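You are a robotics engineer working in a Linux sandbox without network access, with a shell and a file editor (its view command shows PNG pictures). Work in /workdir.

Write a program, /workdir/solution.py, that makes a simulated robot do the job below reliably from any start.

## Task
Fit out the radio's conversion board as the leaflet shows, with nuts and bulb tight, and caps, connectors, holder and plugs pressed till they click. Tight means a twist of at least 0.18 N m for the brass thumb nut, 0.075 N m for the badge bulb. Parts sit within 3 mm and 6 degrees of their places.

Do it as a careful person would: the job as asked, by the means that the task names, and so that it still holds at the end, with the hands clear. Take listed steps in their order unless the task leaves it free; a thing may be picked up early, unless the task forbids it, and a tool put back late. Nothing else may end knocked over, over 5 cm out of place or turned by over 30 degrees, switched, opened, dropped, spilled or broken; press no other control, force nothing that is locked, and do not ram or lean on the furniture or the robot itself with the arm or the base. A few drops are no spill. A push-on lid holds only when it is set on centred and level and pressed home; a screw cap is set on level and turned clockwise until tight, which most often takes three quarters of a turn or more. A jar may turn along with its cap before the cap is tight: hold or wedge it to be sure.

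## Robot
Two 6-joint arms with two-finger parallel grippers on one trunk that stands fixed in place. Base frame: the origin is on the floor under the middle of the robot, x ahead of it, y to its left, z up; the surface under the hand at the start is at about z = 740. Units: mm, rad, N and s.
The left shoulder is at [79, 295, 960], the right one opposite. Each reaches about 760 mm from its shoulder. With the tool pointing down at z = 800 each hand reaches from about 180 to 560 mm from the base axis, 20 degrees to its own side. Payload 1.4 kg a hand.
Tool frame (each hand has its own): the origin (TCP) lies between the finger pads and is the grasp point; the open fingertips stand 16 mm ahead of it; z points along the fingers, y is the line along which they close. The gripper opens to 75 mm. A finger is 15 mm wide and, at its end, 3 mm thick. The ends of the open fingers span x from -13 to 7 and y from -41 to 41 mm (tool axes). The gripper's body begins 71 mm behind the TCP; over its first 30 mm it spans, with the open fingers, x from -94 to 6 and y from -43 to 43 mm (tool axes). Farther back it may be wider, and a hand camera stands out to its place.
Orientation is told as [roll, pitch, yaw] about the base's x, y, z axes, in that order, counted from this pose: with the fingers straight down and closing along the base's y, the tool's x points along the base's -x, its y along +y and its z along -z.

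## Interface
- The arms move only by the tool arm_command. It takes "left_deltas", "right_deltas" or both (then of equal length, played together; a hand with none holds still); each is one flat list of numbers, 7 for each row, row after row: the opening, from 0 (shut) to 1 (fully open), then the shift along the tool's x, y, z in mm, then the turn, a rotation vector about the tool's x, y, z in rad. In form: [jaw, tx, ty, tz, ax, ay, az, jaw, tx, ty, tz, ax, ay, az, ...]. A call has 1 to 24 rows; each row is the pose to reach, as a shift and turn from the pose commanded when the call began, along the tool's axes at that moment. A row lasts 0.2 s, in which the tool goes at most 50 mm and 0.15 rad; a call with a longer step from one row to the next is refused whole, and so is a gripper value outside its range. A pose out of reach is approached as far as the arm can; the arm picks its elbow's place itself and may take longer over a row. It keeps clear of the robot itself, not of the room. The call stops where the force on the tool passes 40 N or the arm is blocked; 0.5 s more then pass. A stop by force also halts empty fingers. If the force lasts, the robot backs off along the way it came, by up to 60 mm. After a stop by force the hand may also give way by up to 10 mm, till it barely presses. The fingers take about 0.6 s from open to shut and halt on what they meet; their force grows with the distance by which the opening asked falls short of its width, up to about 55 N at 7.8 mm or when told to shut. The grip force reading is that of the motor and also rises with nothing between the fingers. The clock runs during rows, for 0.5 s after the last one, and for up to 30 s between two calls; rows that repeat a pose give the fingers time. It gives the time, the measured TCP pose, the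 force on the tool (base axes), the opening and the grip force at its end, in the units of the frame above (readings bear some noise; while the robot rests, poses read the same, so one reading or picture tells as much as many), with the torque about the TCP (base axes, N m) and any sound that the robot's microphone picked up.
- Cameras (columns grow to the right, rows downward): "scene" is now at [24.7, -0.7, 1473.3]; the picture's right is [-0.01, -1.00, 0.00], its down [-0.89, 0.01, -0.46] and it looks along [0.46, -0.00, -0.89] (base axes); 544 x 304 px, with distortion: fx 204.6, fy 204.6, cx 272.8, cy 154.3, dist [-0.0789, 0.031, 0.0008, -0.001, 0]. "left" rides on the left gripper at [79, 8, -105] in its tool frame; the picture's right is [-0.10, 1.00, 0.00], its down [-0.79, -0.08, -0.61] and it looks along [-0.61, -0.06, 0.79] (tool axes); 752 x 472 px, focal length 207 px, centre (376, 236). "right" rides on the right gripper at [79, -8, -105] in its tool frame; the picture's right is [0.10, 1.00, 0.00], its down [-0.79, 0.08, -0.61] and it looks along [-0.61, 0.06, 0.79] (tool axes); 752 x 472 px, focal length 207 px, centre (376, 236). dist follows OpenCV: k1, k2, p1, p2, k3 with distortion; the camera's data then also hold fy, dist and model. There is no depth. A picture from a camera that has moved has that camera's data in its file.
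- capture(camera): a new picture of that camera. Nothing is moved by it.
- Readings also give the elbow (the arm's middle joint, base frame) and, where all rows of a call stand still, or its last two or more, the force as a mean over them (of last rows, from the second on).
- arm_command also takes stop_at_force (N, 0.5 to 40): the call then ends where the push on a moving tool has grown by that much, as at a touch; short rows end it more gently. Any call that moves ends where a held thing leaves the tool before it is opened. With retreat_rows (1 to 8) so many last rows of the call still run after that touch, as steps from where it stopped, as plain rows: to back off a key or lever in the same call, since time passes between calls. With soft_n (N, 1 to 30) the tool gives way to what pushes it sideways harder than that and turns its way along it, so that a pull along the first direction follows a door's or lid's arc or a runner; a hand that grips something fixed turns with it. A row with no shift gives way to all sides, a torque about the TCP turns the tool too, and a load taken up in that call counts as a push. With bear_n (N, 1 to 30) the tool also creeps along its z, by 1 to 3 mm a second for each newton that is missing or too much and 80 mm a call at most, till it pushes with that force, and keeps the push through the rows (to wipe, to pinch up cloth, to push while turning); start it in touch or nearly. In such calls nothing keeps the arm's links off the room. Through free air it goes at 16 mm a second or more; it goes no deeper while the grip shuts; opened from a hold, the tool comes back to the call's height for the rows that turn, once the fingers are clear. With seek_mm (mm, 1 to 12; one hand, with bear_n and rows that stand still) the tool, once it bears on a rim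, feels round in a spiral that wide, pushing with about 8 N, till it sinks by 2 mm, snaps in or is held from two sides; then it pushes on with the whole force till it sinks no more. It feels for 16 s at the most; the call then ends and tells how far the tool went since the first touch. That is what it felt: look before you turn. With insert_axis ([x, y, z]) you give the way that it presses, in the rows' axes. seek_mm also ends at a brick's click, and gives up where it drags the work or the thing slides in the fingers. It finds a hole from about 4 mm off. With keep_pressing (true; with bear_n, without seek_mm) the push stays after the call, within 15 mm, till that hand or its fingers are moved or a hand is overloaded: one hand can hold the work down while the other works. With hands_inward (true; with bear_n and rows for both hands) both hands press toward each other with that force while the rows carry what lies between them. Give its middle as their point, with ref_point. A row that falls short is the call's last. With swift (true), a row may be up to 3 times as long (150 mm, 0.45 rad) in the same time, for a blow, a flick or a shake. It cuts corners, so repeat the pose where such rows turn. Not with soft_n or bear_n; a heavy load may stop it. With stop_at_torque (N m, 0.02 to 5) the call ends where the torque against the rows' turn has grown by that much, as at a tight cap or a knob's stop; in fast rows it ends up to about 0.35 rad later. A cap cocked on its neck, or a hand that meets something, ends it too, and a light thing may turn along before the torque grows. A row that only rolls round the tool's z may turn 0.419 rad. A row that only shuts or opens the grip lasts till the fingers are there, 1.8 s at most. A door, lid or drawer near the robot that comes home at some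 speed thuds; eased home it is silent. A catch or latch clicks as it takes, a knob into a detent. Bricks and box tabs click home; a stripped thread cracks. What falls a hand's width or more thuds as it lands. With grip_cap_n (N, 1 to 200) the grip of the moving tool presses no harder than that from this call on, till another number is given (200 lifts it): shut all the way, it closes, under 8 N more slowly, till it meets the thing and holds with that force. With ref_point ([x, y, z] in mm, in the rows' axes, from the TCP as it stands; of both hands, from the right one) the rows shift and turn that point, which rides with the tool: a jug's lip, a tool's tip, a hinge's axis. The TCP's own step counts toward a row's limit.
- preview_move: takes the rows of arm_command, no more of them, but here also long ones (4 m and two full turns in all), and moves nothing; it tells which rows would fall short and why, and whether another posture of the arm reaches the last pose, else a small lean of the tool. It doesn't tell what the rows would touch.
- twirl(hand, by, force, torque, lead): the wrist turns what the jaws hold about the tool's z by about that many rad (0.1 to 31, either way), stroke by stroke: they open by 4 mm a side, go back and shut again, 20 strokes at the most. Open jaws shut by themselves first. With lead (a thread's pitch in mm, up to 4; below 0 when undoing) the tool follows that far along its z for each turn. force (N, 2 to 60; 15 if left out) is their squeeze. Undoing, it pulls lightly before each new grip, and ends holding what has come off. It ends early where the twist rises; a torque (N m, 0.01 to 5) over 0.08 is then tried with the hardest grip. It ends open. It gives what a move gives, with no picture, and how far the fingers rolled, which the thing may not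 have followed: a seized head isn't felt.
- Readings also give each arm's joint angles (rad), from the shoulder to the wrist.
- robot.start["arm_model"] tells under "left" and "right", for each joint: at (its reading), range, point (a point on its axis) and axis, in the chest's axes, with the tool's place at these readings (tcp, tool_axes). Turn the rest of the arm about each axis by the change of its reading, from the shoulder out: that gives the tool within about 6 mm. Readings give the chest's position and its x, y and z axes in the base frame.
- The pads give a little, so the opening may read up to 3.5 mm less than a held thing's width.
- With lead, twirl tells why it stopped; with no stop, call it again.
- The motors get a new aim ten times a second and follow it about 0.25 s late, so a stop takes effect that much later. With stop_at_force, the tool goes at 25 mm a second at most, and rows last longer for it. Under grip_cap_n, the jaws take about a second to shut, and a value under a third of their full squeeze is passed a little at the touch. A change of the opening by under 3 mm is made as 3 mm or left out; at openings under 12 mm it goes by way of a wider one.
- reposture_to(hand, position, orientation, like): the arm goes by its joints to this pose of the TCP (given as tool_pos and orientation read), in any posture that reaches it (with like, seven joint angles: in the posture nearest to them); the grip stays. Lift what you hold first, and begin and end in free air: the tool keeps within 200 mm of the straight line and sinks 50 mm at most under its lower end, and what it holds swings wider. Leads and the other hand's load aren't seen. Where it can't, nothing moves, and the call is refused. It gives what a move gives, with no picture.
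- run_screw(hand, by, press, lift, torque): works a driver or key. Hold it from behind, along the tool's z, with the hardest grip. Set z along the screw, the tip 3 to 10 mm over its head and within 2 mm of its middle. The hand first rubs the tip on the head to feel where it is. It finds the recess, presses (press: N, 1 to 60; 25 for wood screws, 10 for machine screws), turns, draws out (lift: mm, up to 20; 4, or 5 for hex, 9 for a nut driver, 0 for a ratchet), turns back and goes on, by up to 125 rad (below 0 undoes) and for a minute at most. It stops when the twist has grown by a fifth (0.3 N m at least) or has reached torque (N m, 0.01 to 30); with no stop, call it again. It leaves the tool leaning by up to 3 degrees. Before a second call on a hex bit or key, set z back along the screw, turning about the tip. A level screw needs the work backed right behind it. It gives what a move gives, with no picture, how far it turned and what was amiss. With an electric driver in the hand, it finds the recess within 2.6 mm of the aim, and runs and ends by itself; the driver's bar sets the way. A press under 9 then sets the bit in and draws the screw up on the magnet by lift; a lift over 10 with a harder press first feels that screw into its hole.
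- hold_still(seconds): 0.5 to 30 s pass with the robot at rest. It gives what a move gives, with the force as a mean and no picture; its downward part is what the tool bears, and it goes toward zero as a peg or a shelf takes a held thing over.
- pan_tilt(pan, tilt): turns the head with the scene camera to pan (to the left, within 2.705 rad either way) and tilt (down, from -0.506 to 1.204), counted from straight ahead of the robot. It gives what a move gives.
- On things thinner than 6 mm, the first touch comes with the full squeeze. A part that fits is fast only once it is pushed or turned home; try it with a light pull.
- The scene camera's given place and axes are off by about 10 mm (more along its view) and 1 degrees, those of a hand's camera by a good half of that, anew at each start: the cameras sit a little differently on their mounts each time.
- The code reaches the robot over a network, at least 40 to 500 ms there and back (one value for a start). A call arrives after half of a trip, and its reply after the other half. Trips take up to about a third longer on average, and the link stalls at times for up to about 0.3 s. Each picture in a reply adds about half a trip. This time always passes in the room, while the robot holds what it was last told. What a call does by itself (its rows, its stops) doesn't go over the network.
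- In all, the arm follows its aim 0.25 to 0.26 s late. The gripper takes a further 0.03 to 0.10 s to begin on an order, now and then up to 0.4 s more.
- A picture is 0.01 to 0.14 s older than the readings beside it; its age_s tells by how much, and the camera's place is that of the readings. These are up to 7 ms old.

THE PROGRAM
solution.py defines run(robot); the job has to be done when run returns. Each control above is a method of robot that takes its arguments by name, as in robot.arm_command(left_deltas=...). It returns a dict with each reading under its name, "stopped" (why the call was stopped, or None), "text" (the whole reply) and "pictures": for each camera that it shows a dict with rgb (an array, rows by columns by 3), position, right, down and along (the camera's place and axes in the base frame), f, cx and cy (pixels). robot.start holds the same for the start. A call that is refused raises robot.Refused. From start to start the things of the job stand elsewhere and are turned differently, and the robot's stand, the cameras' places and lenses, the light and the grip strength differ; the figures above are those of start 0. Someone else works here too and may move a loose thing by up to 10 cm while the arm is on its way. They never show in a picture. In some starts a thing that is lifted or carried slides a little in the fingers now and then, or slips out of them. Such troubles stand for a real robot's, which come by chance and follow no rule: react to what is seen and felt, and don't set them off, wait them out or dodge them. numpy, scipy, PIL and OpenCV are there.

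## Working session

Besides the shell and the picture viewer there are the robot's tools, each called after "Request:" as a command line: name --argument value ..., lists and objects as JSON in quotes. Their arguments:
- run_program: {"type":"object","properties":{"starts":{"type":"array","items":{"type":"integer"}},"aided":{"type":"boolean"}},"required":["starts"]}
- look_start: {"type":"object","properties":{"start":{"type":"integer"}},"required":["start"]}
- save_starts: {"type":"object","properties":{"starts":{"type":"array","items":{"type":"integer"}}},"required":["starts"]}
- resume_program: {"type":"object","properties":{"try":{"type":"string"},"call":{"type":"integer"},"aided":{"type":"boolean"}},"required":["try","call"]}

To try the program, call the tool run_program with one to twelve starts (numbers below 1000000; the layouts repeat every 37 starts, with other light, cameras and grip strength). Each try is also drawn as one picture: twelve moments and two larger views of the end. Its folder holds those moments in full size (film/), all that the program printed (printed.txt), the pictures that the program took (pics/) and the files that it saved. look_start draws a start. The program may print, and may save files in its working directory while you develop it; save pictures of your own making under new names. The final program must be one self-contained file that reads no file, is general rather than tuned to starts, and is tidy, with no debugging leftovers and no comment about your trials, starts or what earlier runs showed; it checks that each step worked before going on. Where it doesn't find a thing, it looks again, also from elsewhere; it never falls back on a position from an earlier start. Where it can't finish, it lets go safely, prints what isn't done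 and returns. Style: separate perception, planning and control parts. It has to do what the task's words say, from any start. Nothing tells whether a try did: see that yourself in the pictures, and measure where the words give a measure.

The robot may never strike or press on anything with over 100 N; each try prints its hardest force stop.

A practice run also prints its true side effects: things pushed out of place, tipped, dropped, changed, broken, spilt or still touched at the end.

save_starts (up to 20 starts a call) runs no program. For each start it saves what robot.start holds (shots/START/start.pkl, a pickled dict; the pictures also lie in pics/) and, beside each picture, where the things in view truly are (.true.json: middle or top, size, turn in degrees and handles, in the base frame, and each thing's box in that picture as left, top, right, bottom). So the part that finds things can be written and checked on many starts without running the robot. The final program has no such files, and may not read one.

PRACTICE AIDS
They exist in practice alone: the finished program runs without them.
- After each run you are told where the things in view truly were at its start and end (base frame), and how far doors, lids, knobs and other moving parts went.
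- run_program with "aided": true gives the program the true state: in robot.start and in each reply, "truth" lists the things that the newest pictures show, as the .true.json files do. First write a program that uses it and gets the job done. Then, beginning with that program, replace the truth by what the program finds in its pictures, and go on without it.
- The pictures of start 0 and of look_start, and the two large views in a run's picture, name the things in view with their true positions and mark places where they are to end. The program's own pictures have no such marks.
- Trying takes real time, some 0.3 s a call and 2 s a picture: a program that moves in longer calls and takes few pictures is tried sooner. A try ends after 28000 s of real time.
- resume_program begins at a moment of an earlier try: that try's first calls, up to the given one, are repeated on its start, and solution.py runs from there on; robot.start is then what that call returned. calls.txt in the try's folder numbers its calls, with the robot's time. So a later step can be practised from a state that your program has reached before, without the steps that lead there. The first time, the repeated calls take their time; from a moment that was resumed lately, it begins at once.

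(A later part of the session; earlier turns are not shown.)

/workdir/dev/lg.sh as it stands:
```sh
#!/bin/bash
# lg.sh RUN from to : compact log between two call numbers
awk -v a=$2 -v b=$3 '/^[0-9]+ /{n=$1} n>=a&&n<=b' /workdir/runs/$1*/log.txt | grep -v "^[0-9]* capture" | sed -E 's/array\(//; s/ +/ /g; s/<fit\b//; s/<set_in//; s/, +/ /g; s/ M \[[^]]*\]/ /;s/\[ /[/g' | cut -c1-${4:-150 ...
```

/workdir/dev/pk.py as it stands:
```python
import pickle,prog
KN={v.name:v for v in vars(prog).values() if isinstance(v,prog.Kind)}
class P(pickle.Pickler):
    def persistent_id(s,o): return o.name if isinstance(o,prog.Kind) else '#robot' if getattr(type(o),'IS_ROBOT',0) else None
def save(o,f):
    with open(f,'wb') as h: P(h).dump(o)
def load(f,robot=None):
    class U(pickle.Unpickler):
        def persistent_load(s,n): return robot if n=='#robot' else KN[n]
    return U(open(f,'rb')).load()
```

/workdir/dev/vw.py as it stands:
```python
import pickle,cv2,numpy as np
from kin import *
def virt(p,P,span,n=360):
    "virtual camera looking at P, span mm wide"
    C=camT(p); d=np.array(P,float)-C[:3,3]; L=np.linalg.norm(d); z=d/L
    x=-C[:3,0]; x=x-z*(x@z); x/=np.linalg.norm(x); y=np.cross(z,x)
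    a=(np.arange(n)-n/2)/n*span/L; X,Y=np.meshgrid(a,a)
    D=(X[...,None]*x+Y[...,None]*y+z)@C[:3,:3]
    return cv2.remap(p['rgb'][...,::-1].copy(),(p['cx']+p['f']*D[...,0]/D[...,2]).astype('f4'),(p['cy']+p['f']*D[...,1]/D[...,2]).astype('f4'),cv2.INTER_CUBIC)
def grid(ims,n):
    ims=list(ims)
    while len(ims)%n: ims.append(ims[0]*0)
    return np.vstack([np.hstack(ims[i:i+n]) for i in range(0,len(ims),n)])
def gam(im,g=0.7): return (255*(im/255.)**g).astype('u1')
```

```bash
cd /workdir && dev/lg.sh 023_start0 645 680 | grep -v "track board True\|track amp\|settle" | cut -c1-130; dev/lg.sh 023_start0 873 905 | grep -v "track board True\|track amp\|settle" | cut -c1-130
```

```text
645 988s l open<recover<do 1 [604.2 -32.5 792.4] F [-6.5 3.17 0.74]  gap 38.0 0.1 stops so far: 2 the hardest at 43 N
646 990s l glide<recover<do 3 [605.8 -30.9 801.6] F [-1.6 0.3 -0.9]  gap 38.0 0.0 stops so far: 2 the hardest at 43 N
647 993s l travel<observe<inspect 11 [290.4 -213.2 794.3] F [-1.5 2. 2. ]  gap 74.9 0.1 stops so far: 2 the hardest at 43 N
 track board None None
649 996s l travel<observe<inspect 5 [311.1 -215.1 792.1] F [2. -2.3 0.9]  gap 74.9 0.0 stops so far: 2 the hardest at 43 N
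 track board None None
 LEG terminal block [290. -136. 747.] right cost 2.4 yaw 84 tilt -30 -> yaw -3 tilt 60 final width 17
651 1007s l park<travel<pick 12 [493.1 171.7 887.5] F [5. -0.8 -0.6]  gap 74.9 0.0 stops so far: 2 the hardest at 43 N
652 1010s l park<travel<pick 11 [267. 469.8 995.4] F [3.3 2.8 0.6]  gap 74.9 0.1 stops so far: 2 the hardest at 43 N
653 1015s r travel<pick<fetch 20 [279.2 -123.6 789. ] F [-1.7 -1.7 1.6]  gap 31.2 0.1 stops so far: 2 the hardest at 43 N
 track terminal block True (75 0.55 0.3 [0.13 0.12 -0.22 -0.04 0.1  -0.17]))
655 1016s r glide<pick<fetch 3 [280. -126.7 773.4] F [-1.2 -0.6 1.6]  gap 31.2 0.1 stops so far: 2 the hardest at 43 N
656 1018s r glide<pick<fetch 3 [280.5 -127.5 757.5] F [-2.9 -1.9 3.1]  gap 31.5 0.8 stops so far: 2 the hardest at 43 N
 track terminal block True (103 0.47 1.6 [-0.69 -0.2  0.33 0.23 -0.09 0.12]))
659 1021s r close<pick<fetch 2 [280.5 -127.3 757.3] F [-0.43 3.28 4.19]  gap 16.1 54.8 stops so far: 2 the hardest at 43 N
660 1022s r glide<rise<pick 3 [281.3 -127. 777.3] F [0.1 1.2 -2.6]  gap 16.1 55.7 stops so far: 2 the hardest at 43 N
 track terminal block True (79 0.72 3.3 [-0.27 -1.29 0.37 0.67 -0.51 -0.1 ]))
662 1027s r travel<come_over 20 [391.1 169.1 867.9] F [1.3 4.5 -0.3]  gap 16.1 55.2 stops so far: 2 the hardest at 43 N
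 track terminal block True (77 0.96 0.7 [1.37 0.04 0.03 0.04 -0.65 -0.19]))
664 1029s r glide<come_over 5 [390.5 170.2 823.5] F [-0.8 -2.9 1.4]  gap 16.1 55.3 stops so far: 2 the hardest at 43 N
 at [1.26 -0.24 21.33 0.18 -0.16 0.6 ]
 track terminal block True (77 0.98 0.6 [1.23 0.01 0.13 -0.12 -1.  -0.09]))
 seen [1.38 -0.53 22.2 0.77 -0.17 0.72] slid [-0.42 0.08 1.41 0.1 -2.12 0.08]
666 1031s r glide 3 [393.8 171.2 814.5] F [-1.9 -5.1 -0.1]  gap 16.1 54.1 stops so far: 2 the hardest at 43 N
 at [-0.91 1.13 12.3 0.37 0.21 -0.04]
 track terminal block True (79 0.98 0.2 [0.44 0.  0.09 -0.19 -0.93 -0.07]))
 seen [-1.01 0.65 13.19 1.14 0.17 0.01] slid [-0.64 0.08 1.55 0.12 -2.98 0.07]
 at [-0.63 1.08 11.43 0.38 -0.17 0. ]
 at [1.45 0.1 8.26 0.12 -0.32 -0.3 ]
 at [-1.05 -0.41 10.52 -0.14 0.14 0.02]
 at [0.07 -0.71 9.46 -0.23 -0.04 -0.16]
672 1039s r glide 4 [392.4 171. 807.6] F [-3.8 -6.9 5.4]  gap 16.1 55.6 stops so far: 2 the hardest at 43 N
 at [1.14 1.94 5.47 0.81 0.09 -0.62]
 MISSED [1.89 -1.24] next [-0.5 0. ]
673 1041s r glide 4 [392.4 170.1 813. ] F [1.5 3.7 -1.9]  gap 16.1 55.0 stops so far: 2 the hardest at 43 N
 at [1.58 1.55 10.86 0.86 0.29 -0.58]
674 1042s r glide 3 [390.9 173.4 812.9] F [-2.2 -4.8 1.9]  gap 16.1 54.9 stops so far: 2 the hardest at 43 N
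 at [-1.43 0.01 10.57 0.21 0.37 -0.12]
 track terminal block True (79 0.93 0.1 [0.11 -0.  0.04 -0.09 -0.61 0. ]))
 seen [-2.04 -1.55 11.13 0.66 0.48 0.03] slid [-0.73 0.08 1.59 0.12 -3.53 0.07]
 at [-1.38 -1.06 9.87 -0.07 0.23 0.04]
 at [2.03 -1.84 7.96 -0.16 -0.28 -0.07]
 at [1.74 -1.81 8.92 -0.12 -0.08 0.04]
 at [-0.95 -0.92 11.75 -0.08 0.13 0.11]
680 1050s r glide 4 [392.8 171.6 807.2] F [-2.8 -1.4 7.2]  gap 16.1 54.8 stops so far: 2 the hardest at 43 N
 at [0.61 1.72 4.98 0.76 -0.2 -0.48]
 MISSED [1.7 -0.7] next [-0.5 0. ]
873 1343s l open<recover<do 1 [466.4 438.7 788. ] F [-2.65 -0.4 1.25]  gap 32.5 0.2 stops so far: 2 the hardest at 43 N
874 1344s l glide<recover<do 3 [465.3 438.9 801.6] F [0.5 0.4 -2.8]  gap 32.5 0.0 stops so far: 2 the hardest at 43 N
875 1348s l travel<observe<search 13 [535.5 198.8 813.1] F [-4.1 -0.1 -0.4]  gap 74.6 0.1 stops so far: 2 the hardest at 43 N
877 1351s l travel<observe<search 8 [552.9 238.7 795.1] F [-1. 1.1 -0.9]  gap 74.6 0.0 stops so far: 2 the hardest at 43 N
 LEG plug [529. 371. 746.] left cost 1.8 yaw 61 tilt 40 -> yaw 87 tilt -50 final width 11.6
879 1358s l travel<pick<fetch 15 [512.4 321.9 826.7] F [3.1 -0.9 -1.2]  gap 25.2 0.1 stops so far: 2 the hardest at 43 N
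880 1362s l travel<pick<fetch 14 [523.3 362. 783.4] F [-0.7 -0.1 1.9]  gap 25.2 0.1 stops so far: 2 the hardest at 43 N
 track board None None
 track plug True (74 0.69 8.6 [0.13 -1.64 -0.38 0.72 -0.42 -1.74]))
882 1363s l glide<pick<fetch 3 [525.6 363.4 765.3] F [-4. -0.5 2. ]  gap 25.2 0.0 stops so far: 2 the hardest at 43 N
883 1365s l glide<pick<fetch 3 [525.7 362.2 751.8] F [-3.5 0.7 2. ]  gap 25.2 0.0 stops so far: 2 the hardest at 43 N
 track plug True (83 0.63 2.5 [-0.29 -1.31 0.22 0.42 -0.26 -0.7 ]))
885 1366s l close<pick<fetch 2 [526.2 362.5 751.9] F [-2.19 0.12 1.76]  gap 10.7 55.1 stops so far: 2 the hardest at 43 N
886 1368s l glide<rise<pick 3 [526.3 360.5 773. ] F [0.4 -0.8 -2.2]  gap 10.7 54.8 stops so far: 2 the hardest at 43 N
 track plug True (68 0.71 5.5 [-0.84 -1.12 1.39 2.55 -1.47 -0.26]))
888 1372s l travel<come_over 18 [445.5 202. 867. ] F [0.1 0.6 1.1]  gap 10.7 55.1 stops so far: 2 the hardest at 43 N
 track plug True (60 0.74 0.7 [-0.07 0.41 0.71 0.79 -0.13 -0. ]))
890 1374s l glide<come_over 4 [447.5 201.4 828.8] F [-1.9 -0.6 1.2]  gap 10.7 54.3 stops so far: 2 the hardest at 43 N
 at [0.49 0.62 22.15 -0.31 0.08 0. ]
 track plug True (66 0.67 0.7 [-0.06 0.47 1.25 -0.15 -0.12 -0. ]))
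 seen [-0.37 2.39 22.67 -0.22 -0.05 -0. ] slid [0.57 0.02 -2.02 0.08 -3.95 0.11]
892 1376s l glide 3 [446.7 201.7 819.8] F [-0.1 -0.2 0.8]  gap 10.7 54.6 stops so far: 2 the hardest at 43 N
 at [-0.28 0.32 13.57 -0.19 -0.03 -0. ]
 track plug True (71 0.8 1.4 [-0.09 0.68 1.79 -0.34 -0.13 -0. ]))
 seen [-0.38 1.66 14.46 -0.1 -0.33 0. ] slid [1.04 0.03 -2.44 0.1 -3.64 0.13]
 at [0.13 0.2 11.97 0.05 -0.29 0. ]
895 1379s l glide 4 [445.9 199.1 813.6] F [-5.8 3.4 5.7]  gap 10.7 54.6 stops so far: 2 the hardest at 43 N
 at [3.52 -0.83 8.36 -0.74 -2.34 0. ]
 MISSED [-0.99 -3.47] next [0. 0.]
896 1381s l glide 4 [445.7 198.7 819.3] F [-1.6 -0.5 -0.8]  gap 10.7 55.6 stops so far: 2 the hardest at 43 N
 at [3.82 -1.04 14.13 -0.86 -2.48 0. ]
897 1382s l glide 4 [446. 199.2 818.3] F [2.9 2.2 -2.7]  gap 10.7 54.9 stops so far: 2 the hardest at 43 N
 at [1.63 -0.02 12.92 -0.13 -1.06 0. ]
 track plug True (69 0.71 1.0 [-0.05 0.64 1.43 -0.18 -0.25 0. ]))
 seen [-0.21 0.94 13.22 -0. -1.17 0. ] slid [1.38 0.02 -2.9 0.14 -3.49 0.18]
 at [0.01 0.25 13.08 -0.02 -0.47 0. ]
900 1386s l glide 4 [446. 198.9 814.4] F [-2.2 2.7 5.3]  gap 10.7 54.6 stops so far: 2 the hardest at 43 N
 at [2.14 -0.23 9.51 -0.15 -1.6 0. ]
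 MISSED [-0.31 -2.12] next [0. 0.5]
901 1387s l glide 4 [445.7 199.3 818.6] F [1.4 0.5 -1.4]  gap 10.7 55.2 stops so far: 2 the hardest at 43 N
 at [2.04 -0.43 13.73 0.13 -1.41 0. ]
902 1388s l glide 3 [447. 200.7 816.7] F [-2.2 -1.6 1.5]  gap 10.7 55.1 stops so far: 2 the hardest at 43 N
 at [-0.72 0.9 11.62 0.11 0.04 -0. ]
 track plug True (66 0.66 0.3 [-0.04 0.12 0.5  -0.43 -0.23 0. ]))
 seen [-2.26 2.46 11.91 0.29 -0.32 -0. ] slid [1.6 0.01 -2.92 0.18 -3.1 0.23]
 at [0.1 -0.15 12.82 0.31 -0.13 -0. ]
905 1392s l glide 4 [445.3 199. 812.9] F [-5.1 -0.5 5. ]  gap 10.7 54.9 stops so far: 2 the hardest at 43 N
 at [1.9 -1.11 8.25 -0.46 -1.63 -0. ]
 MISSED [-1.2 -1.84] next [0. 0.5]
```

```bash
cd /workdir/dev && python sv.py 023_start0 665 675 887 893 s45; cp ../v/a.png ../v/b.png; python - <<'EOF'
import cv2
a=cv2.imread('/workdir/runs/023_start0/st/893.jpg'); b=cv2.imread('/workdir/runs/023_start0/st/889.jpg')
import numpy as np
top=cv2.imread('/workdir/v/b.png'); low=cv2.resize(np.hstack([a,b])[::-1,::-1],(1320,414))
cv2.imwrite('/workdir/v/a.png',np.vstack([top,low]))
EOF
```

```text
(no output)
```

View /workdir/v/a.png

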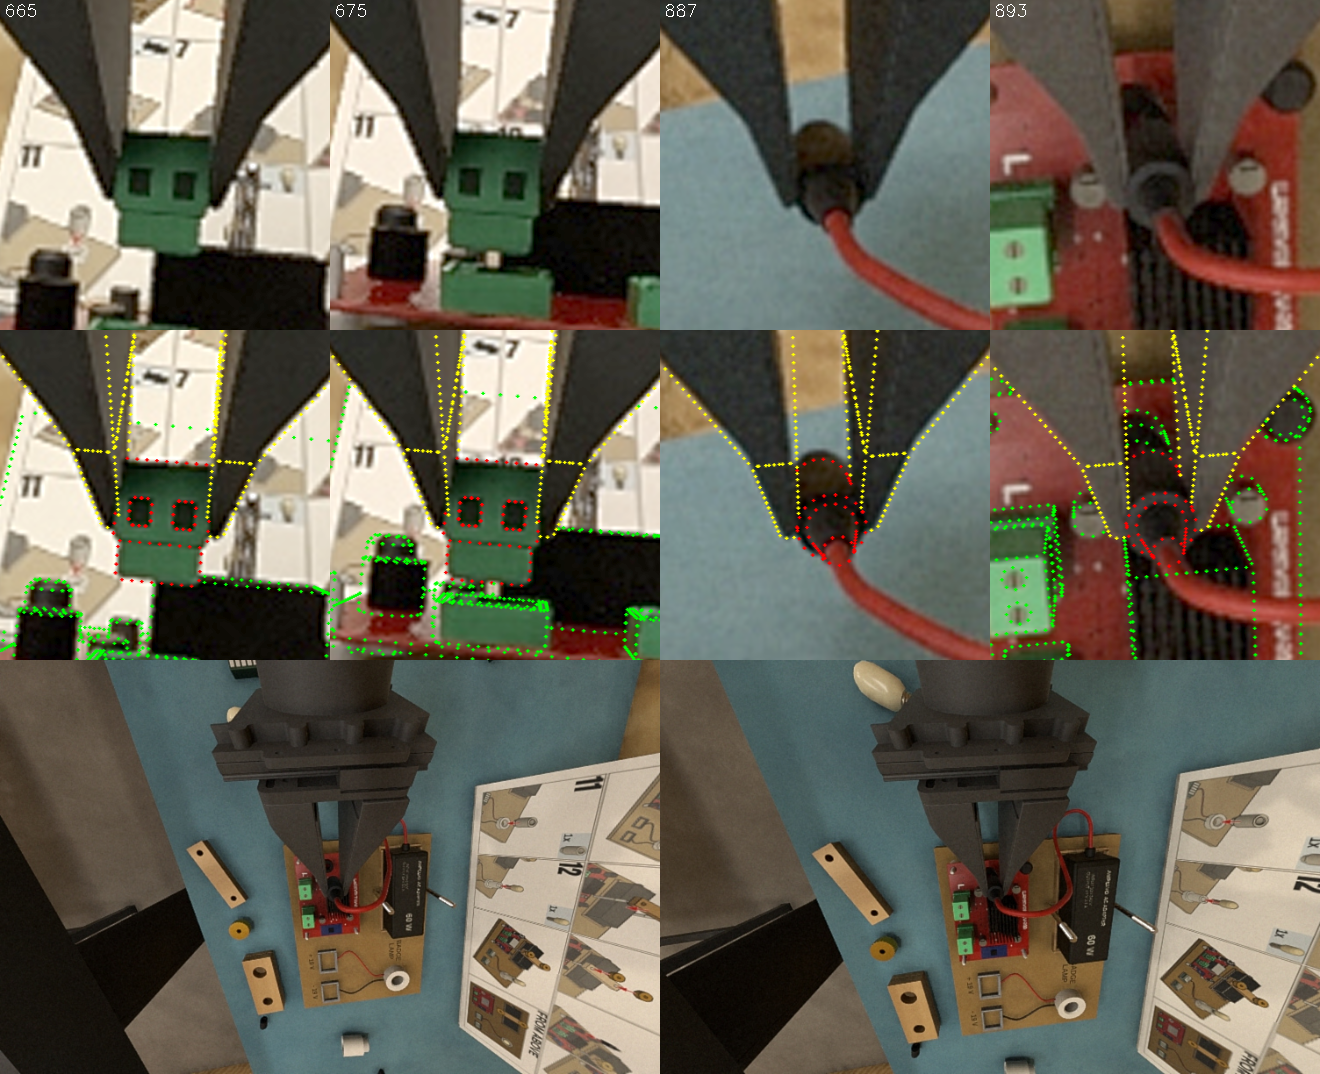

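```bash
cd /workdir; ls; wc -l src/*; cat src/a_geometry.py src/b_models.py
```

```text
build.sh
dev
pics
rect.py
runs
shots
solution.py
src
start0
topdown.py
v
   130 src/a_geometry.py
   332 src/b_models.py
   200 src/c_belief.py
   345 src/d_vision.py
   280 src/e_scene.py
   320 src/f_planning.py
   119 src/g_control.py
   290 src/h_skills.py
   152 src/i_job.py
  2168 total
"""Fits out the radio's conversion board in the order of its leaflet.

Geometry and models   poses, the arms' kinematics, shapes of the gripper and the parts
Perception            one Kalman filter over arms and things, fed by model edges in pictures
Planning              grasps, regrasps on the mat, viewpoints and free paths
Control               moving, gripping, setting in, pressing and screwing
Job                   the leaflet's steps, each checked before the next

Units are mm, rad and N. A pose is a 4 x 4 matrix, a twist is (shift, rotation vector).
"""
import re
from contextlib import suppress
from dataclasses import dataclass
from functools import cache
from itertools import count

import cv2
import numpy as np
from numpy.linalg import inv, norm
from scipy import ndimage
from scipy.spatial import ConvexHull
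from scipy.spatial.transform import Rotation

# ======================================================================================
# Geometry
# ======================================================================================

TABLE = 740.0
DEG = np.pi / 180
UP = np.array([0.0, 0.0, 1.0])
FINGERS_DOWN = np.diag([-1.0, 1.0, -1.0])


def rot(axis, angle):
    """Rotation matrices about "x", "y" or "z"; angle may be an array."""
    k = "xyz".index(axis)
    i, j = (k + 1) % 3, (k + 2) % 3
    R = np.zeros(np.shape(angle) + (3, 3))
    R[..., k, k] = 1
    R[..., i, i] = R[..., j, j] = np.cos(angle)
    R[..., j, i] = np.sin(angle)
    R[..., i, j] = -R[..., j, i]
    return R


def pose(R=np.eye(3), p=(0, 0, 0)):
    M = np.zeros(np.broadcast_shapes(np.shape(R)[:-2], np.shape(p)[:-1]) + (4, 4))
    M[..., :3, :3], M[..., :3, 3], M[..., 3, 3] = R, p, 1
    return M


def shifted(M, by):
    return pose(M[..., :3, :3], M[..., :3, 3] + by)


def apply(M, points):
    """Points of the frame M, in the frame that M is given in."""
    points = np.asarray(points, float)
    origin = M[..., :3, 3] if points.ndim == 1 else M[..., None, :3, 3]
    return points @ np.swapaxes(M[..., :3, :3], -1, -2) + origin


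def twist(x, centre=np.zeros(3)):
    R = Rotation.from_rotvec(x[3:]).as_matrix()
    return pose(R, x[:3] + centre - R @ centre)


def untwist(M, centre=np.zeros(3)):
    return np.r_[apply(M, centre) - centre, Rotation.from_matrix(M[:3, :3]).as_rotvec()]


def adjoint(M):
    """Takes small twists of the frame M to the frame that M is given in."""
    R = M[:3, :3]
    return np.block([[R, np.cross(M[:3, 3], R.T).T], [np.zeros((3, 3)), R]])


def tool_axes(yaw, tilt):
    """Fingers closing level; a positive tilt points them outward along the yaw."""
    return rot("z", yaw) @ rot("y", -np.asarray(tilt, float)) @ FINGERS_DOWN


def unit(v):
    return v / (norm(v, axis=-1, keepdims=True) + 1e-12)


# Nominal kinematics; side is 1 for the left arm and -1 for its mirror image.
JOINT_LOW = np.array([-2.583, -1.535, 0.035, -1.535, 0.035, -2.059])
JOINT_HIGH = np.array([3.019, 2.059, 3.054, 1.535, 3.106, 2.059])
UPPER_ARM, FOREARM, WRIST_LINK = 264.0, np.array([245.0, 0.0, 60.0]), 74.0
WRIST_TO_TCP = np.array([44.0, 0.0, 166.3])


def shoulder(side):
    return np.array([60.0, 300.0 * side, 960.0])


def chain(side, q):
    """Tool pose, and a point on and the direction of each joint's axis."""
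    R1 = rot("z", -side * q[0])
    R2 = R1 @ rot("y", q[1])
    R3 = R2 @ rot("y", q[2] - np.pi / 2)
    R4 = R3 @ rot("y", q[3] - np.pi / 2)
    R5 = R4 @ rot("x", side * (q[4] - np.pi / 2))
    R6 = R5 @ rot("z", side * q[5]) @ FINGERS_DOWN
    points = np.cumsum([shoulder(side), 20 * R1[:, 0], UPPER_ARM * R2[:, 2], R3 @ FOREARM,
                        -WRIST_LINK * R4[:, 2], np.zeros(3)], axis=0)
    axes = np.array([-side * UP, *[R1[:, 1]] * 3, side * R4[:, 0], side * R5[:, 2]])
    return pose(R6, points[5] + R6 @ WRIST_TO_TCP), points, axes


def solve_joints(side, M):
    """Joint angles for tool poses, and the elbow's bend (negative out of reach)."""
    R = M[..., :3, :3]
    x, y, z = np.moveaxis(M[..., :3, 3] - R @ WRIST_TO_TCP - shoulder(side), -1, 0)
    bearing = np.arctan2(y, x)
    Q = rot("z", -bearing) @ R @ FINGERS_DOWN
    pitch = np.arctan2(Q[..., 0, 2], Q[..., 2, 2])
    out, up = np.hypot(x, y) - 20 + WRIST_LINK * np.sin(pitch), z + WRIST_LINK * np.cos(pitch)
    fore = norm(FOREARM)
    cosine = (out ** 2 + up ** 2 - UPPER_ARM ** 2 - fore ** 2) / (2 * UPPER_ARM * fore)
    bend = np.arccos(np.clip(cosine, -1, 1))
    lift = np.arctan2(out, up) - np.arctan2(fore * np.sin(bend), UPPER_ARM + fore * np.cos(bend))
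    elbow = bend + np.arctan2(FOREARM[2], FOREARM[0])
    q = np.stack([-side * bearing, lift, elbow, pitch + np.pi - lift - elbow,
                  np.pi / 2 + side * np.arcsin(np.clip(-Q[..., 1, 2], -1, 1)),
                  side * np.arctan2(Q[..., 1, 0], Q[..., 1, 1])], -1)
    return q, np.where(cosine > 1, 1 - cosine, bend)


# ======================================================================================
# Models
# ======================================================================================

# Colours of level faces, in a picture scaled so that the mat has the colour MAT.
MAT, SHADED_MAT = (80, 103, 103), (58, 68, 56)
WHITE, CREAM, BLACK, GREY = (205, 190, 168), (195, 172, 122), (37, 33, 29), (48, 44, 40)
GREEN, DARK_GREEN, RED, BLUE = (88, 152, 90), (33, 55, 33), (125, 30, 17), (40, 35, 70)
WOOD, MDF, BRASS, STEEL = (170, 126, 76), (129, 97, 52), (138, 90, 15), (130, 116, 98)
GLINTING_BRASS, PRINT, PALE_GREEN = (205, 158, 52), (105, 95, 78), (100, 112, 86)


class Solid:
    """A convex piece of a model: it can be hit by rays, outlined and kept clear of."""

    def __init__(self, corners, colour, sharp=True, shade=0.44, glint=None):
        self.corners = np.array(corners, float)
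        self.low, self.high = self.corners.min(0), self.corners.max(0)
        self.middle, self.radius = (self.low + self.high) / 2, norm(self.high - self.low) / 2
        self.colour, self.sharp, self.shade, self.glint = np.array(colour, float), sharp, shade, glint
        self.bulky = (self.high - self.low).min() > 0.6

    def looks(self, rays, normals):
        """Its colours under light from above, for directions in the room's axes."""
        colours = self.colour * (1 - self.shade * (1 - np.clip(normals[:, 2:], -0.4, 1)))
        if self.glint is not None:
            mirrored = rays[:, 2:] - 2 * (rays * normals).sum(1, keepdims=True) * normals[:, 2:]
            colours += (self.glint - colours) * np.exp((mirrored - 1) / 0.05)
        return colours


class Prism(Solid):
    """The convex hull of some corners."""

    def __init__(self, corners, colour, **looks):
        super().__init__(corners, colour, **looks)
        hull = ConvexHull(self.corners)
        planes = hull.equations.round(6) + 0.0
        self.planes = np.unique(planes, axis=0)
        self.ridges = [self.corners[np.delete(face, k)]
                       for i, face in enumerate(hull.simplices)
                       for k, j in enumerate(hull.neighbors[i])
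                       if j > i and planes[i, :3] @ planes[j, :3] < 0.99]

    def hit(self, origin, rays):
        slope = rays @ self.planes[:, :3].T
        t = -(self.planes[:, :3] @ origin + self.planes[:, 3]) / np.where(slope == 0, 1e-9, slope)
        entries = np.where(slope < 0, t, -np.inf)
        first = entries.max(1)
        inside = (first > 0) & (first <= np.where(slope < 0, np.inf, t).min(1))
        return np.where(inside, first, np.inf), self.planes[entries.argmax(1), :3]

    def outline(self, eye, step):
        for a, b in self.ridges:
            yield from _dots_on_line(a, b, step)

    def distance(self, points):
        beyond = np.maximum(self.low - points, points - self.high)
        return np.maximum((points @ self.planes[:, :3].T + self.planes[:, 3]).max(-1),
                          norm(np.maximum(beyond, 0), axis=-1) + np.minimum(beyond.max(-1), 0))


class Cone(Solid):
    """An upright frustum between two (height, radius) rings."""

    def __init__(self, xy, foot, top, colour, **looks):
        self.centre = np.array([*xy, 0.0])
        (self.z0, self.r0), (self.z1, self.r1) = foot, top
        self.flare = (self.r1 - self.r0) / (self.z1 - self.z0)
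        super().__init__([self.centre + (r * np.cos(a), r * np.sin(a), z)
                          for z, r in (foot, top) for a in np.arange(12) * np.pi / 6],
                         colour, **looks)

    def hit(self, origin, rays):
        o = origin - self.centre
        r, rise = self.r0 + self.flare * (o[2] - self.z0), self.flare * rays[:, 2]
        a, b = (rays[:, :2] ** 2).sum(1) - rise ** 2 + 1e-12, rays[:, :2] @ o[:2] - r * rise
        root = b * b - a * (o[:2] @ o[:2] - r * r)
        t = (-b - np.sqrt(np.maximum(root, 0))) / a
        p = o + t[:, None] * rays
        t[(root <= 0) | (t <= 0) | (p[:, 2] < self.z0) | (p[:, 2] > self.z1)] = np.inf
        normals = unit(unit(p * (1, 1, 0)) - self.flare * UP)
        if not self.z0 <= o[2] <= self.z1:
            z, r, way = (self.z1, self.r1, 1) if o[2] > self.z1 else (self.z0, self.r0, -1)
            to_end = (z - o[2]) / (rays[:, 2] + 1e-12)
            on_end = (to_end > 0) & (norm(o[:2] + to_end[:, None] * rays[:, :2], axis=1) <= r)
            t[on_end], normals[on_end] = to_end[on_end], way * UP
        return t, normals

    def outline(self, eye, step):
        for z, r in ((self.z1, self.r1), (self.z0, self.r0))[:1 + self.bulky]:
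            if r > step / 2:
                n = int(np.clip(2 * np.pi * r / step, 8, 32))
                spokes = rot("z", np.arange(n) * 2 * np.pi / n)
                yield self.centre + r * spokes[:, :, 0] + z * UP, spokes[:, :, 1]
        e = eye - self.centre
        cosine = (self.r0 + self.flare * (e[2] - self.z0)) / norm(e[:2])
        if abs(cosine) < 1:
            for u in rot("z", np.arctan2(e[1], e[0]) + np.arccos(cosine) * np.r_[1, -1])[:, :, 0]:
                yield from _dots_on_line(self.centre + u * self.r0 + self.z0 * UP,
                                         self.centre + u * self.r1 + self.z1 * UP, step)

    def distance(self, points):
        p = points - self.centre
        out = norm(p[..., :2], axis=-1) - max(self.r0, self.r1)
        over = np.maximum(self.z0 - p[..., 2], p[..., 2] - self.z1)
        return np.where((out > 0) & (over > 0), np.hypot(out, over), np.maximum(out, over))


def _dots_on_line(a, b, step):
    length = norm(b - a)
    if length > 0.8 * step:
        n = min(int(length / step) + 1, 40)
        yield a + np.outer((np.arange(n) + 0.7) / (n + 0.4), b - a), np.tile(unit(b - a), (n, 1))


def slab(xy, size, z0, z1):
    return [(xy[0] + i * size[0] / 2, xy[1] + j * size[1] / 2, z)
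            for i in (-1, 1) for j in (-1, 1) for z in (z0, z1)]


def block(xy, size, z0, z1, colour, **looks):
    return Prism(slab(xy, size, z0, z1), colour, **looks)


def rod(xy, radius, z0, z1, colour, **looks):
    return Cone(xy, (z0, radius), (z1, radius), colour, **looks)


def hole(xy, radius, z, colour):
    return rod(xy, radius, z - 0.05, z + 0.05, colour)


def lathe(profile, colour, **looks):
    return [Cone((0, 0), a, b, colour, **looks) for a, b in zip(profile, profile[1:]) if b[0] > a[0]]


def fence(xy, inner, wall, z0, z1, colour, bevel, **looks):
    """Four walls round a pocket, with a bevel that leads into it."""
    section = [(0, z0), (0, z1 - bevel), (bevel, z1), (wall, z1), (wall, z0)]
    return [Prism([(xy[0] + i * (inner[0] / 2 + out), xy[1] + j * (inner[1] / 2 + out), z)
                   for out, z in section for i, j in ends], colour, **looks)
            for ends in (((1, 1), (1, -1)), ((-1, 1), (-1, -1)), ((1, 1), (-1, 1)), ((1, -1), (-1, -1)))]


# One finger by levels along the tool's z: (z, rear edge, thickness); the front edge is at x = 6.
FINGER = np.array([(15.4, -4.7, 3.2), (0, -17.4, 5.7), (-8, -22.6, 7), (-40, -43.5, 19.7), (-62, -90, 23)])
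FINGER_FRONT, FULL_GAP = 6.0, 75.0


def finger(side, gap):
    return [Prism([(x, side * (gap / 2 + y), z) for z, rear, thick in FINGER[levels]
                   for x in (FINGER_FRONT, rear) for y in (0, thick)], GREY, sharp=sharp, shade=0)
            for levels, sharp in ((slice(0, 3), True), (slice(2, 4), True), (slice(3, 5), False))]


FINGER_SOLIDS = {side: finger(side, 0) for side in (1, -1)}
PALM_SOLIDS = [block((-44, 0), (100, 90), -100, -62, GREY)]
CAMERA_AT = np.array([79.0, 0.0, -105.0])
TRUNK = block((0, 0), (2 * 168, 2 * 430), 600, 905, GREY)


def _finger_balls():
    for z in (13.8, 11, 7.5, 4, 0, -5, -11, -18, -26, -35, -45, -55):
        rear, thick = (np.interp(-z, -FINGER[:, 0], FINGER[:, k]) for k in (1, 2))
        r = thick / 2
        for x in np.linspace(FINGER_FRONT - r, rear + r, int((FINGER_FRONT - rear) / thick) + 2):
            yield x, r, z, r


FINGER_BALLS = np.array(list(_finger_balls()))
PALM_BALLS = np.array(
    [(x, y, z, 10) for x in np.linspace(-85, -3, 6) for y in np.linspace(-36, 36, 5) for z in (-71, -92)]
    + [(-44, 0, z, r) for z, r in ((-125, 36), (-165, 36), (-205, 40), (-240, 48))]
    + [(x, 0, -126, 13) for x in (10, 30, 50)] + [(86, y, -115, 20) for y in (-8, 8)])


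def gripper_balls(gap):
    """Spheres (x, y, z, radius) that fill the gripper, in the tool frame."""
    balls = FINGER_BALLS + (0, gap / 2, 0, 0)
    return np.vstack([balls, balls * (1, -1, 1, 1), PALM_BALLS])


def gripper_bodies(tool, gap):
    return [(PALM_SOLIDS, tool)] + [(solids, tool @ pose(p=(0, side * gap / 2, 0)))
                                    for side, solids in FINGER_SOLIDS.items()]


@dataclass(frozen=True)
class Grip:
    """Where a part is held: the fingers close along its "x" or "y" over `point`,
    which then lies `depth` ahead of the TCP."""
    axis: str
    width: float
    point: tuple
    depth: float


@dataclass(frozen=True)
class Thread:
    """A thread that takes hold `start` above the seat; `stop` is the torque at which to stop."""
    pitch: float
    start: float
    squeeze: float
    stop: float


UPRIGHT, UPSIDE_DOWN, ON_SIDE = np.eye(3), rot("x", np.pi), rot("y", np.pi / 2)
ON_BACK, ON_FACE, ON_OTHER_SIDE = rot("x", -np.pi / 2), rot("x", np.pi / 2), rot("y", -np.pi / 2)


@dataclass(eq=False)
class Kind:
    """A kind of thing. Its frame stands at the middle of its foot, as it is fitted."""
    name: str
    solids: list
    palette: tuple = ()         # the colours by which it is spotted
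    count: int = 1
    rests: tuple = (UPRIGHT,)   # the ways in which it can lie, the usual one first
    turns: int = 1              # how often it looks the same in a turn about z; 0 if round
    grips: tuple = ()
    squeeze: float = 40.0
    entry: float = 0.0          # how deep it goes into its place
    capture: float = 2.0        # from how far aside it still slides in
    clicks: bool = False
    thread: Thread = None
    self_righting: float = 0.0  # the lean from which it safely settles upright
    tilt_cost: float = 0.3      # how much a tool tilted by 45 degrees hampers fitting it

    def __post_init__(self):
        self.corners = np.vstack([s.corners for s in self.solids])
        self.low, self.high = self.corners.min(0), self.corners.max(0)
        self.middle = (self.low + self.high) / 2
        self.radius = norm(self.corners - self.middle, axis=1).max()
        self.stop = self.thread.start if self.thread else 0.0   # how far over its seat it rests

    @property
    def hull(self):
        """Points that fill its bounding box."""
        ticks = [np.linspace(a, b, int((b - a) / 16) + 2) for a, b in zip(self.low, self.high)]
        return np.stack(np.meshgrid(*ticks), -1).reshape(-1, 3)

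    def resting(self, R, xy, floor=TABLE):
        """The pose with axes R and the middle over xy, touching the floor."""
        middle, lowest = R @ self.middle, (R[..., 2, :] @ self.corners.T).min(-1)
        return pose(R, (np.asarray(xy) @ np.eye(2, 3) - middle) * (1, 1, 0)
                    + np.multiply.outer(floor - lowest, UP))


BOARD_TOP, POST_TOP, STUD_TOP, PCB = 15.0, 41.0, 75.0, 1.6
AMP_AT, TRAY_AT, SEAT_AT = np.array([-62.65, -44.9]), np.array([-58.5, 52.5]), (86, 50.5)
CLIPS_AT, STUDS_AT = [(44, -52), (100, -52)], [TRAY_AT + (0, y) for y in (34, -34)]
AMP_HOLES = [(x, y) for y in (32, -32) for x in (-49, 49)]
SOCKETS_AT, JACK_AT = [(-18, -27), (18, -27)], (-42, 0)

OPEN_FINGERS = Kind("open fingers", finger(1, FULL_GAP) + finger(-1, FULL_GAP))
BOARD = Kind("board", [
    block((0, 0), (260, 190), 3, BOARD_TOP, MDF),
    *[rod(AMP_AT + xy, 1.8, BOARD_TOP, POST_TOP, WHITE) for xy in AMP_HOLES],
    *[rod(xy, 2.7, BOARD_TOP, STUD_TOP, STEEL, sharp=False) for xy in STUDS_AT],
    *fence(TRAY_AT, (112.8, 44.7), 4.1, BOARD_TOP, 22, (165, 120, 72), 2, shade=0.5),
    *[s for xy in CLIPS_AT for s in fence(xy, (30.9, 20.8), 3, BOARD_TOP, 20.2, (135, 128, 122), 1.2, shade=0.6)],
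    rod(SEAT_AT, 18, BOARD_TOP, 27, WHITE), hole(SEAT_AT, 9.1, 27, (100, 85, 65))])
LEAFLET = Kind("leaflet", [
    Prism([(x, y, z) for x, z in outline for y in (-212, 212)], colour, sharp=sharp, shade=0.1)
    for outline, colour, sharp in ((((0, 0), (0, 4), (75, 124), (76, 122)), WHITE, True),
                                   (((75, 124), (76, 122), (170, 276), (171, 274)), WHITE, False),
                                   (((2, 0), (171, 272), (175, 0)), MDF, False))])
STAND = Kind("stand", [
    block((0, 0), (40, 100), 0, 17, WOOD),
    hole((0, 27), 9.75, 17, (120, 90, 55)), hole((0, -27), 7.5, 17, (120, 90, 55))], (WOOD,))
SPACER = Kind("spacer", [
    rod((0, 0), 6, 0, 14, WHITE), *[hole((0, 0), 2.3, z, (90, 85, 75)) for z in (0, 14)]],
    (WHITE, CREAM), count=4, rests=(UPRIGHT, ON_SIDE), turns=0, grips=(Grip("y", 12, (0, 0, 8), 9),),
    entry=26, self_righting=25 * DEG)
AMP = Kind("amplifier", [
    block((0, 0), (110, 76), 0, PCB, RED), *[hole(xy, 2.45, PCB, MAT) for xy in AMP_HOLES],
    block((0, 9), (38, 26), PCB, 23, (16, 14, 12)), block((46, 0), (15.4, 28.5), PCB, 2.1, BLUE),
    rod(JACK_AT, 7, PCB, 13, BLACK), hole(JACK_AT, 3.5, 13, (8, 6, 6)),
    *[s for xy in SOCKETS_AT for s in fence(xy, (15.6, 10.6), 2.25, PCB, 8.8, GREEN, 1, shade=0.6)],
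    *[rod((x, y), 4, PCB, 9.7, STEEL) for x in (-27, 27) for y in (-11, 24.3)]],
    (RED, BLACK, GREEN, BLUE), grips=(Grip("y", 26, (0, 9, 15), 6), Grip("x", 38, (0, 7, 17), 8)), squeeze=50, entry=12)
CAP = Kind("cap", [
    *lathe([(0, 5.9), (13.1, 5.9), (15, 4)], BLACK, shade=0.6), hole((0, 0), 2.7, 0, (22, 20, 18))],
    (BLACK,), count=4, rests=(ON_SIDE, UPRIGHT, UPSIDE_DOWN), turns=0, grips=(Grip("y", 12, (0, 0, 7.5), 9.5),),
    squeeze=55, entry=10.4, clicks=True, self_righting=25 * DEG)
TERMINAL = Kind("terminal block", [
    block((0, 0), (15.2, 10.2), 0, 7, GREEN), block((0, 0), (17, 13), 7, 22, GREEN),
    *[block((x, -6.5), (4, 0.1), 10, 15, (35, 50, 25)) for x in (-4, 4)],
    *[hole((x, 0), 2.5, 22, STEEL) for x in (-4, 4)]],
    (GREEN,), count=2, rests=(ON_BACK, ON_FACE, UPRIGHT, ON_SIDE, ON_OTHER_SIDE, UPSIDE_DOWN),
    grips=(Grip("x", 17, (0, 0, 15), 9), Grip("y", 13, (0, 0, 15), 9)),
    squeeze=55, entry=7, capture=1.5, clicks=True, self_righting=10 * DEG)
SUPPLY = Kind("power supply", [
    Prism(slab((0, 0), (110, 43), 3, 29) + slab((0, 0), (104, 37), 0, 32), BLACK),
    block((-60, 0), (10, 7.5), 13, 20.5, BLACK),
    *[block(xy, size, 32, 32.1, PRINT, sharp=False) for xy, size in (((32, -1), (24, 7.5)), ((-18, 10), (57, 4)))]],
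    (BLACK,), grips=tuple(Grip("y", 43, (x, 0, 21), 3) for x in (0, -17, 17, -28, 28)), squeeze=55, entry=5.6)
BAR = Kind("clamp bar", [
    block((0, 0), (22, 90), 0, 12, WOOD),
    *[hole((0, y), 3.65, z, (60, 50, 35)) for y in (-34, 34) for z in (0, 12)]],
    (WOOD,), rests=(UPRIGHT, ON_SIDE), turns=2, grips=(Grip("x", 22, (0, 0, 6.5), 9.5),), entry=28)
NUT = Kind("thumb nut", [
    *lathe([(0, 7.7), (7, 7.7), (7, 13), (15, 13)], BRASS, shade=0.55, glint=GLINTING_BRASS),
    *[hole((0, 0), 3.1, z, (30, 25, 10)) for z in (0, 15)]],
    (BRASS, GLINTING_BRASS), count=2, rests=(UPRIGHT, UPSIDE_DOWN), turns=0, grips=(Grip("y", 26, (0, 0, 11), 8),),
    entry=16, thread=Thread(1.0, 5.5, 50, 0.4))
PLUG = Kind("plug", [
    rod((0, 0), 2.75, 0, 9, STEEL, sharp=False),
    *lathe([(9, 5.8), (30.5, 5.8), (30.5, 4.2), (40.5, 2.4)], BLACK)],
    (BLACK,), rests=(ON_SIDE,), turns=0, grips=(Grip("y", 11.6, (0, 0, 21), 9.5),),
    squeeze=55, entry=9, capture=1.5, clicks=True)
LEVER = Kind("lever connector", [
    block((0, 0), (30, 20), 0, 12.5, DARK_GREEN),
    *[block((5.67 * i, 0), (4.3, 16.3), 12.5, 14, WHITE) for i in range(-2, 3)]],
    (DARK_GREEN, PALE_GREEN, WHITE), count=2, rests=(UPRIGHT, ON_BACK, ON_SIDE, UPSIDE_DOWN), turns=2,
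    grips=(Grip("y", 20, (0, 0, 10.5), 11), Grip("x", 30, (0, 0, 10.5), 11)),
    squeeze=55, entry=5, capture=1.5, clicks=True)
HOLDER = Kind("lamp holder", [
    *lathe([(0, 9), (11, 9), (11, 13.1), (45.3, 13.1)], WHITE, shade=0.3),
    hole((0, 0), 6.3, 45.3, (140, 125, 110))],
    (WHITE, CREAM), rests=(ON_SIDE, UPRIGHT, UPSIDE_DOWN), turns=0, grips=(Grip("y", 26, (0, 0, 30), 4),),
    squeeze=55, entry=11, clicks=True, self_righting=8 * DEG)
BULB = Kind("bulb", [
    rod((0, 0), 5.9, 0, 20.4, STEEL, sharp=False),
    *lathe([(20.4, 6.9), (26.6, 11.2), (46.3, 11.2), (52.6, 8.6), (56, 3.2)], CREAM, shade=0.1)],
    (WHITE, CREAM), rests=(ON_SIDE,), turns=0, grips=(Grip("y", 22.4, (0, 0, 37), 5.5),), squeeze=20,
    entry=18, thread=Thread(2.0, 5.0, 20, 0.2))

LOOSE_KINDS = (AMP, SUPPLY, STAND, BAR, LEVER, BULB, HOLDER, NUT, TERMINAL, PLUG, SPACER, CAP)
```

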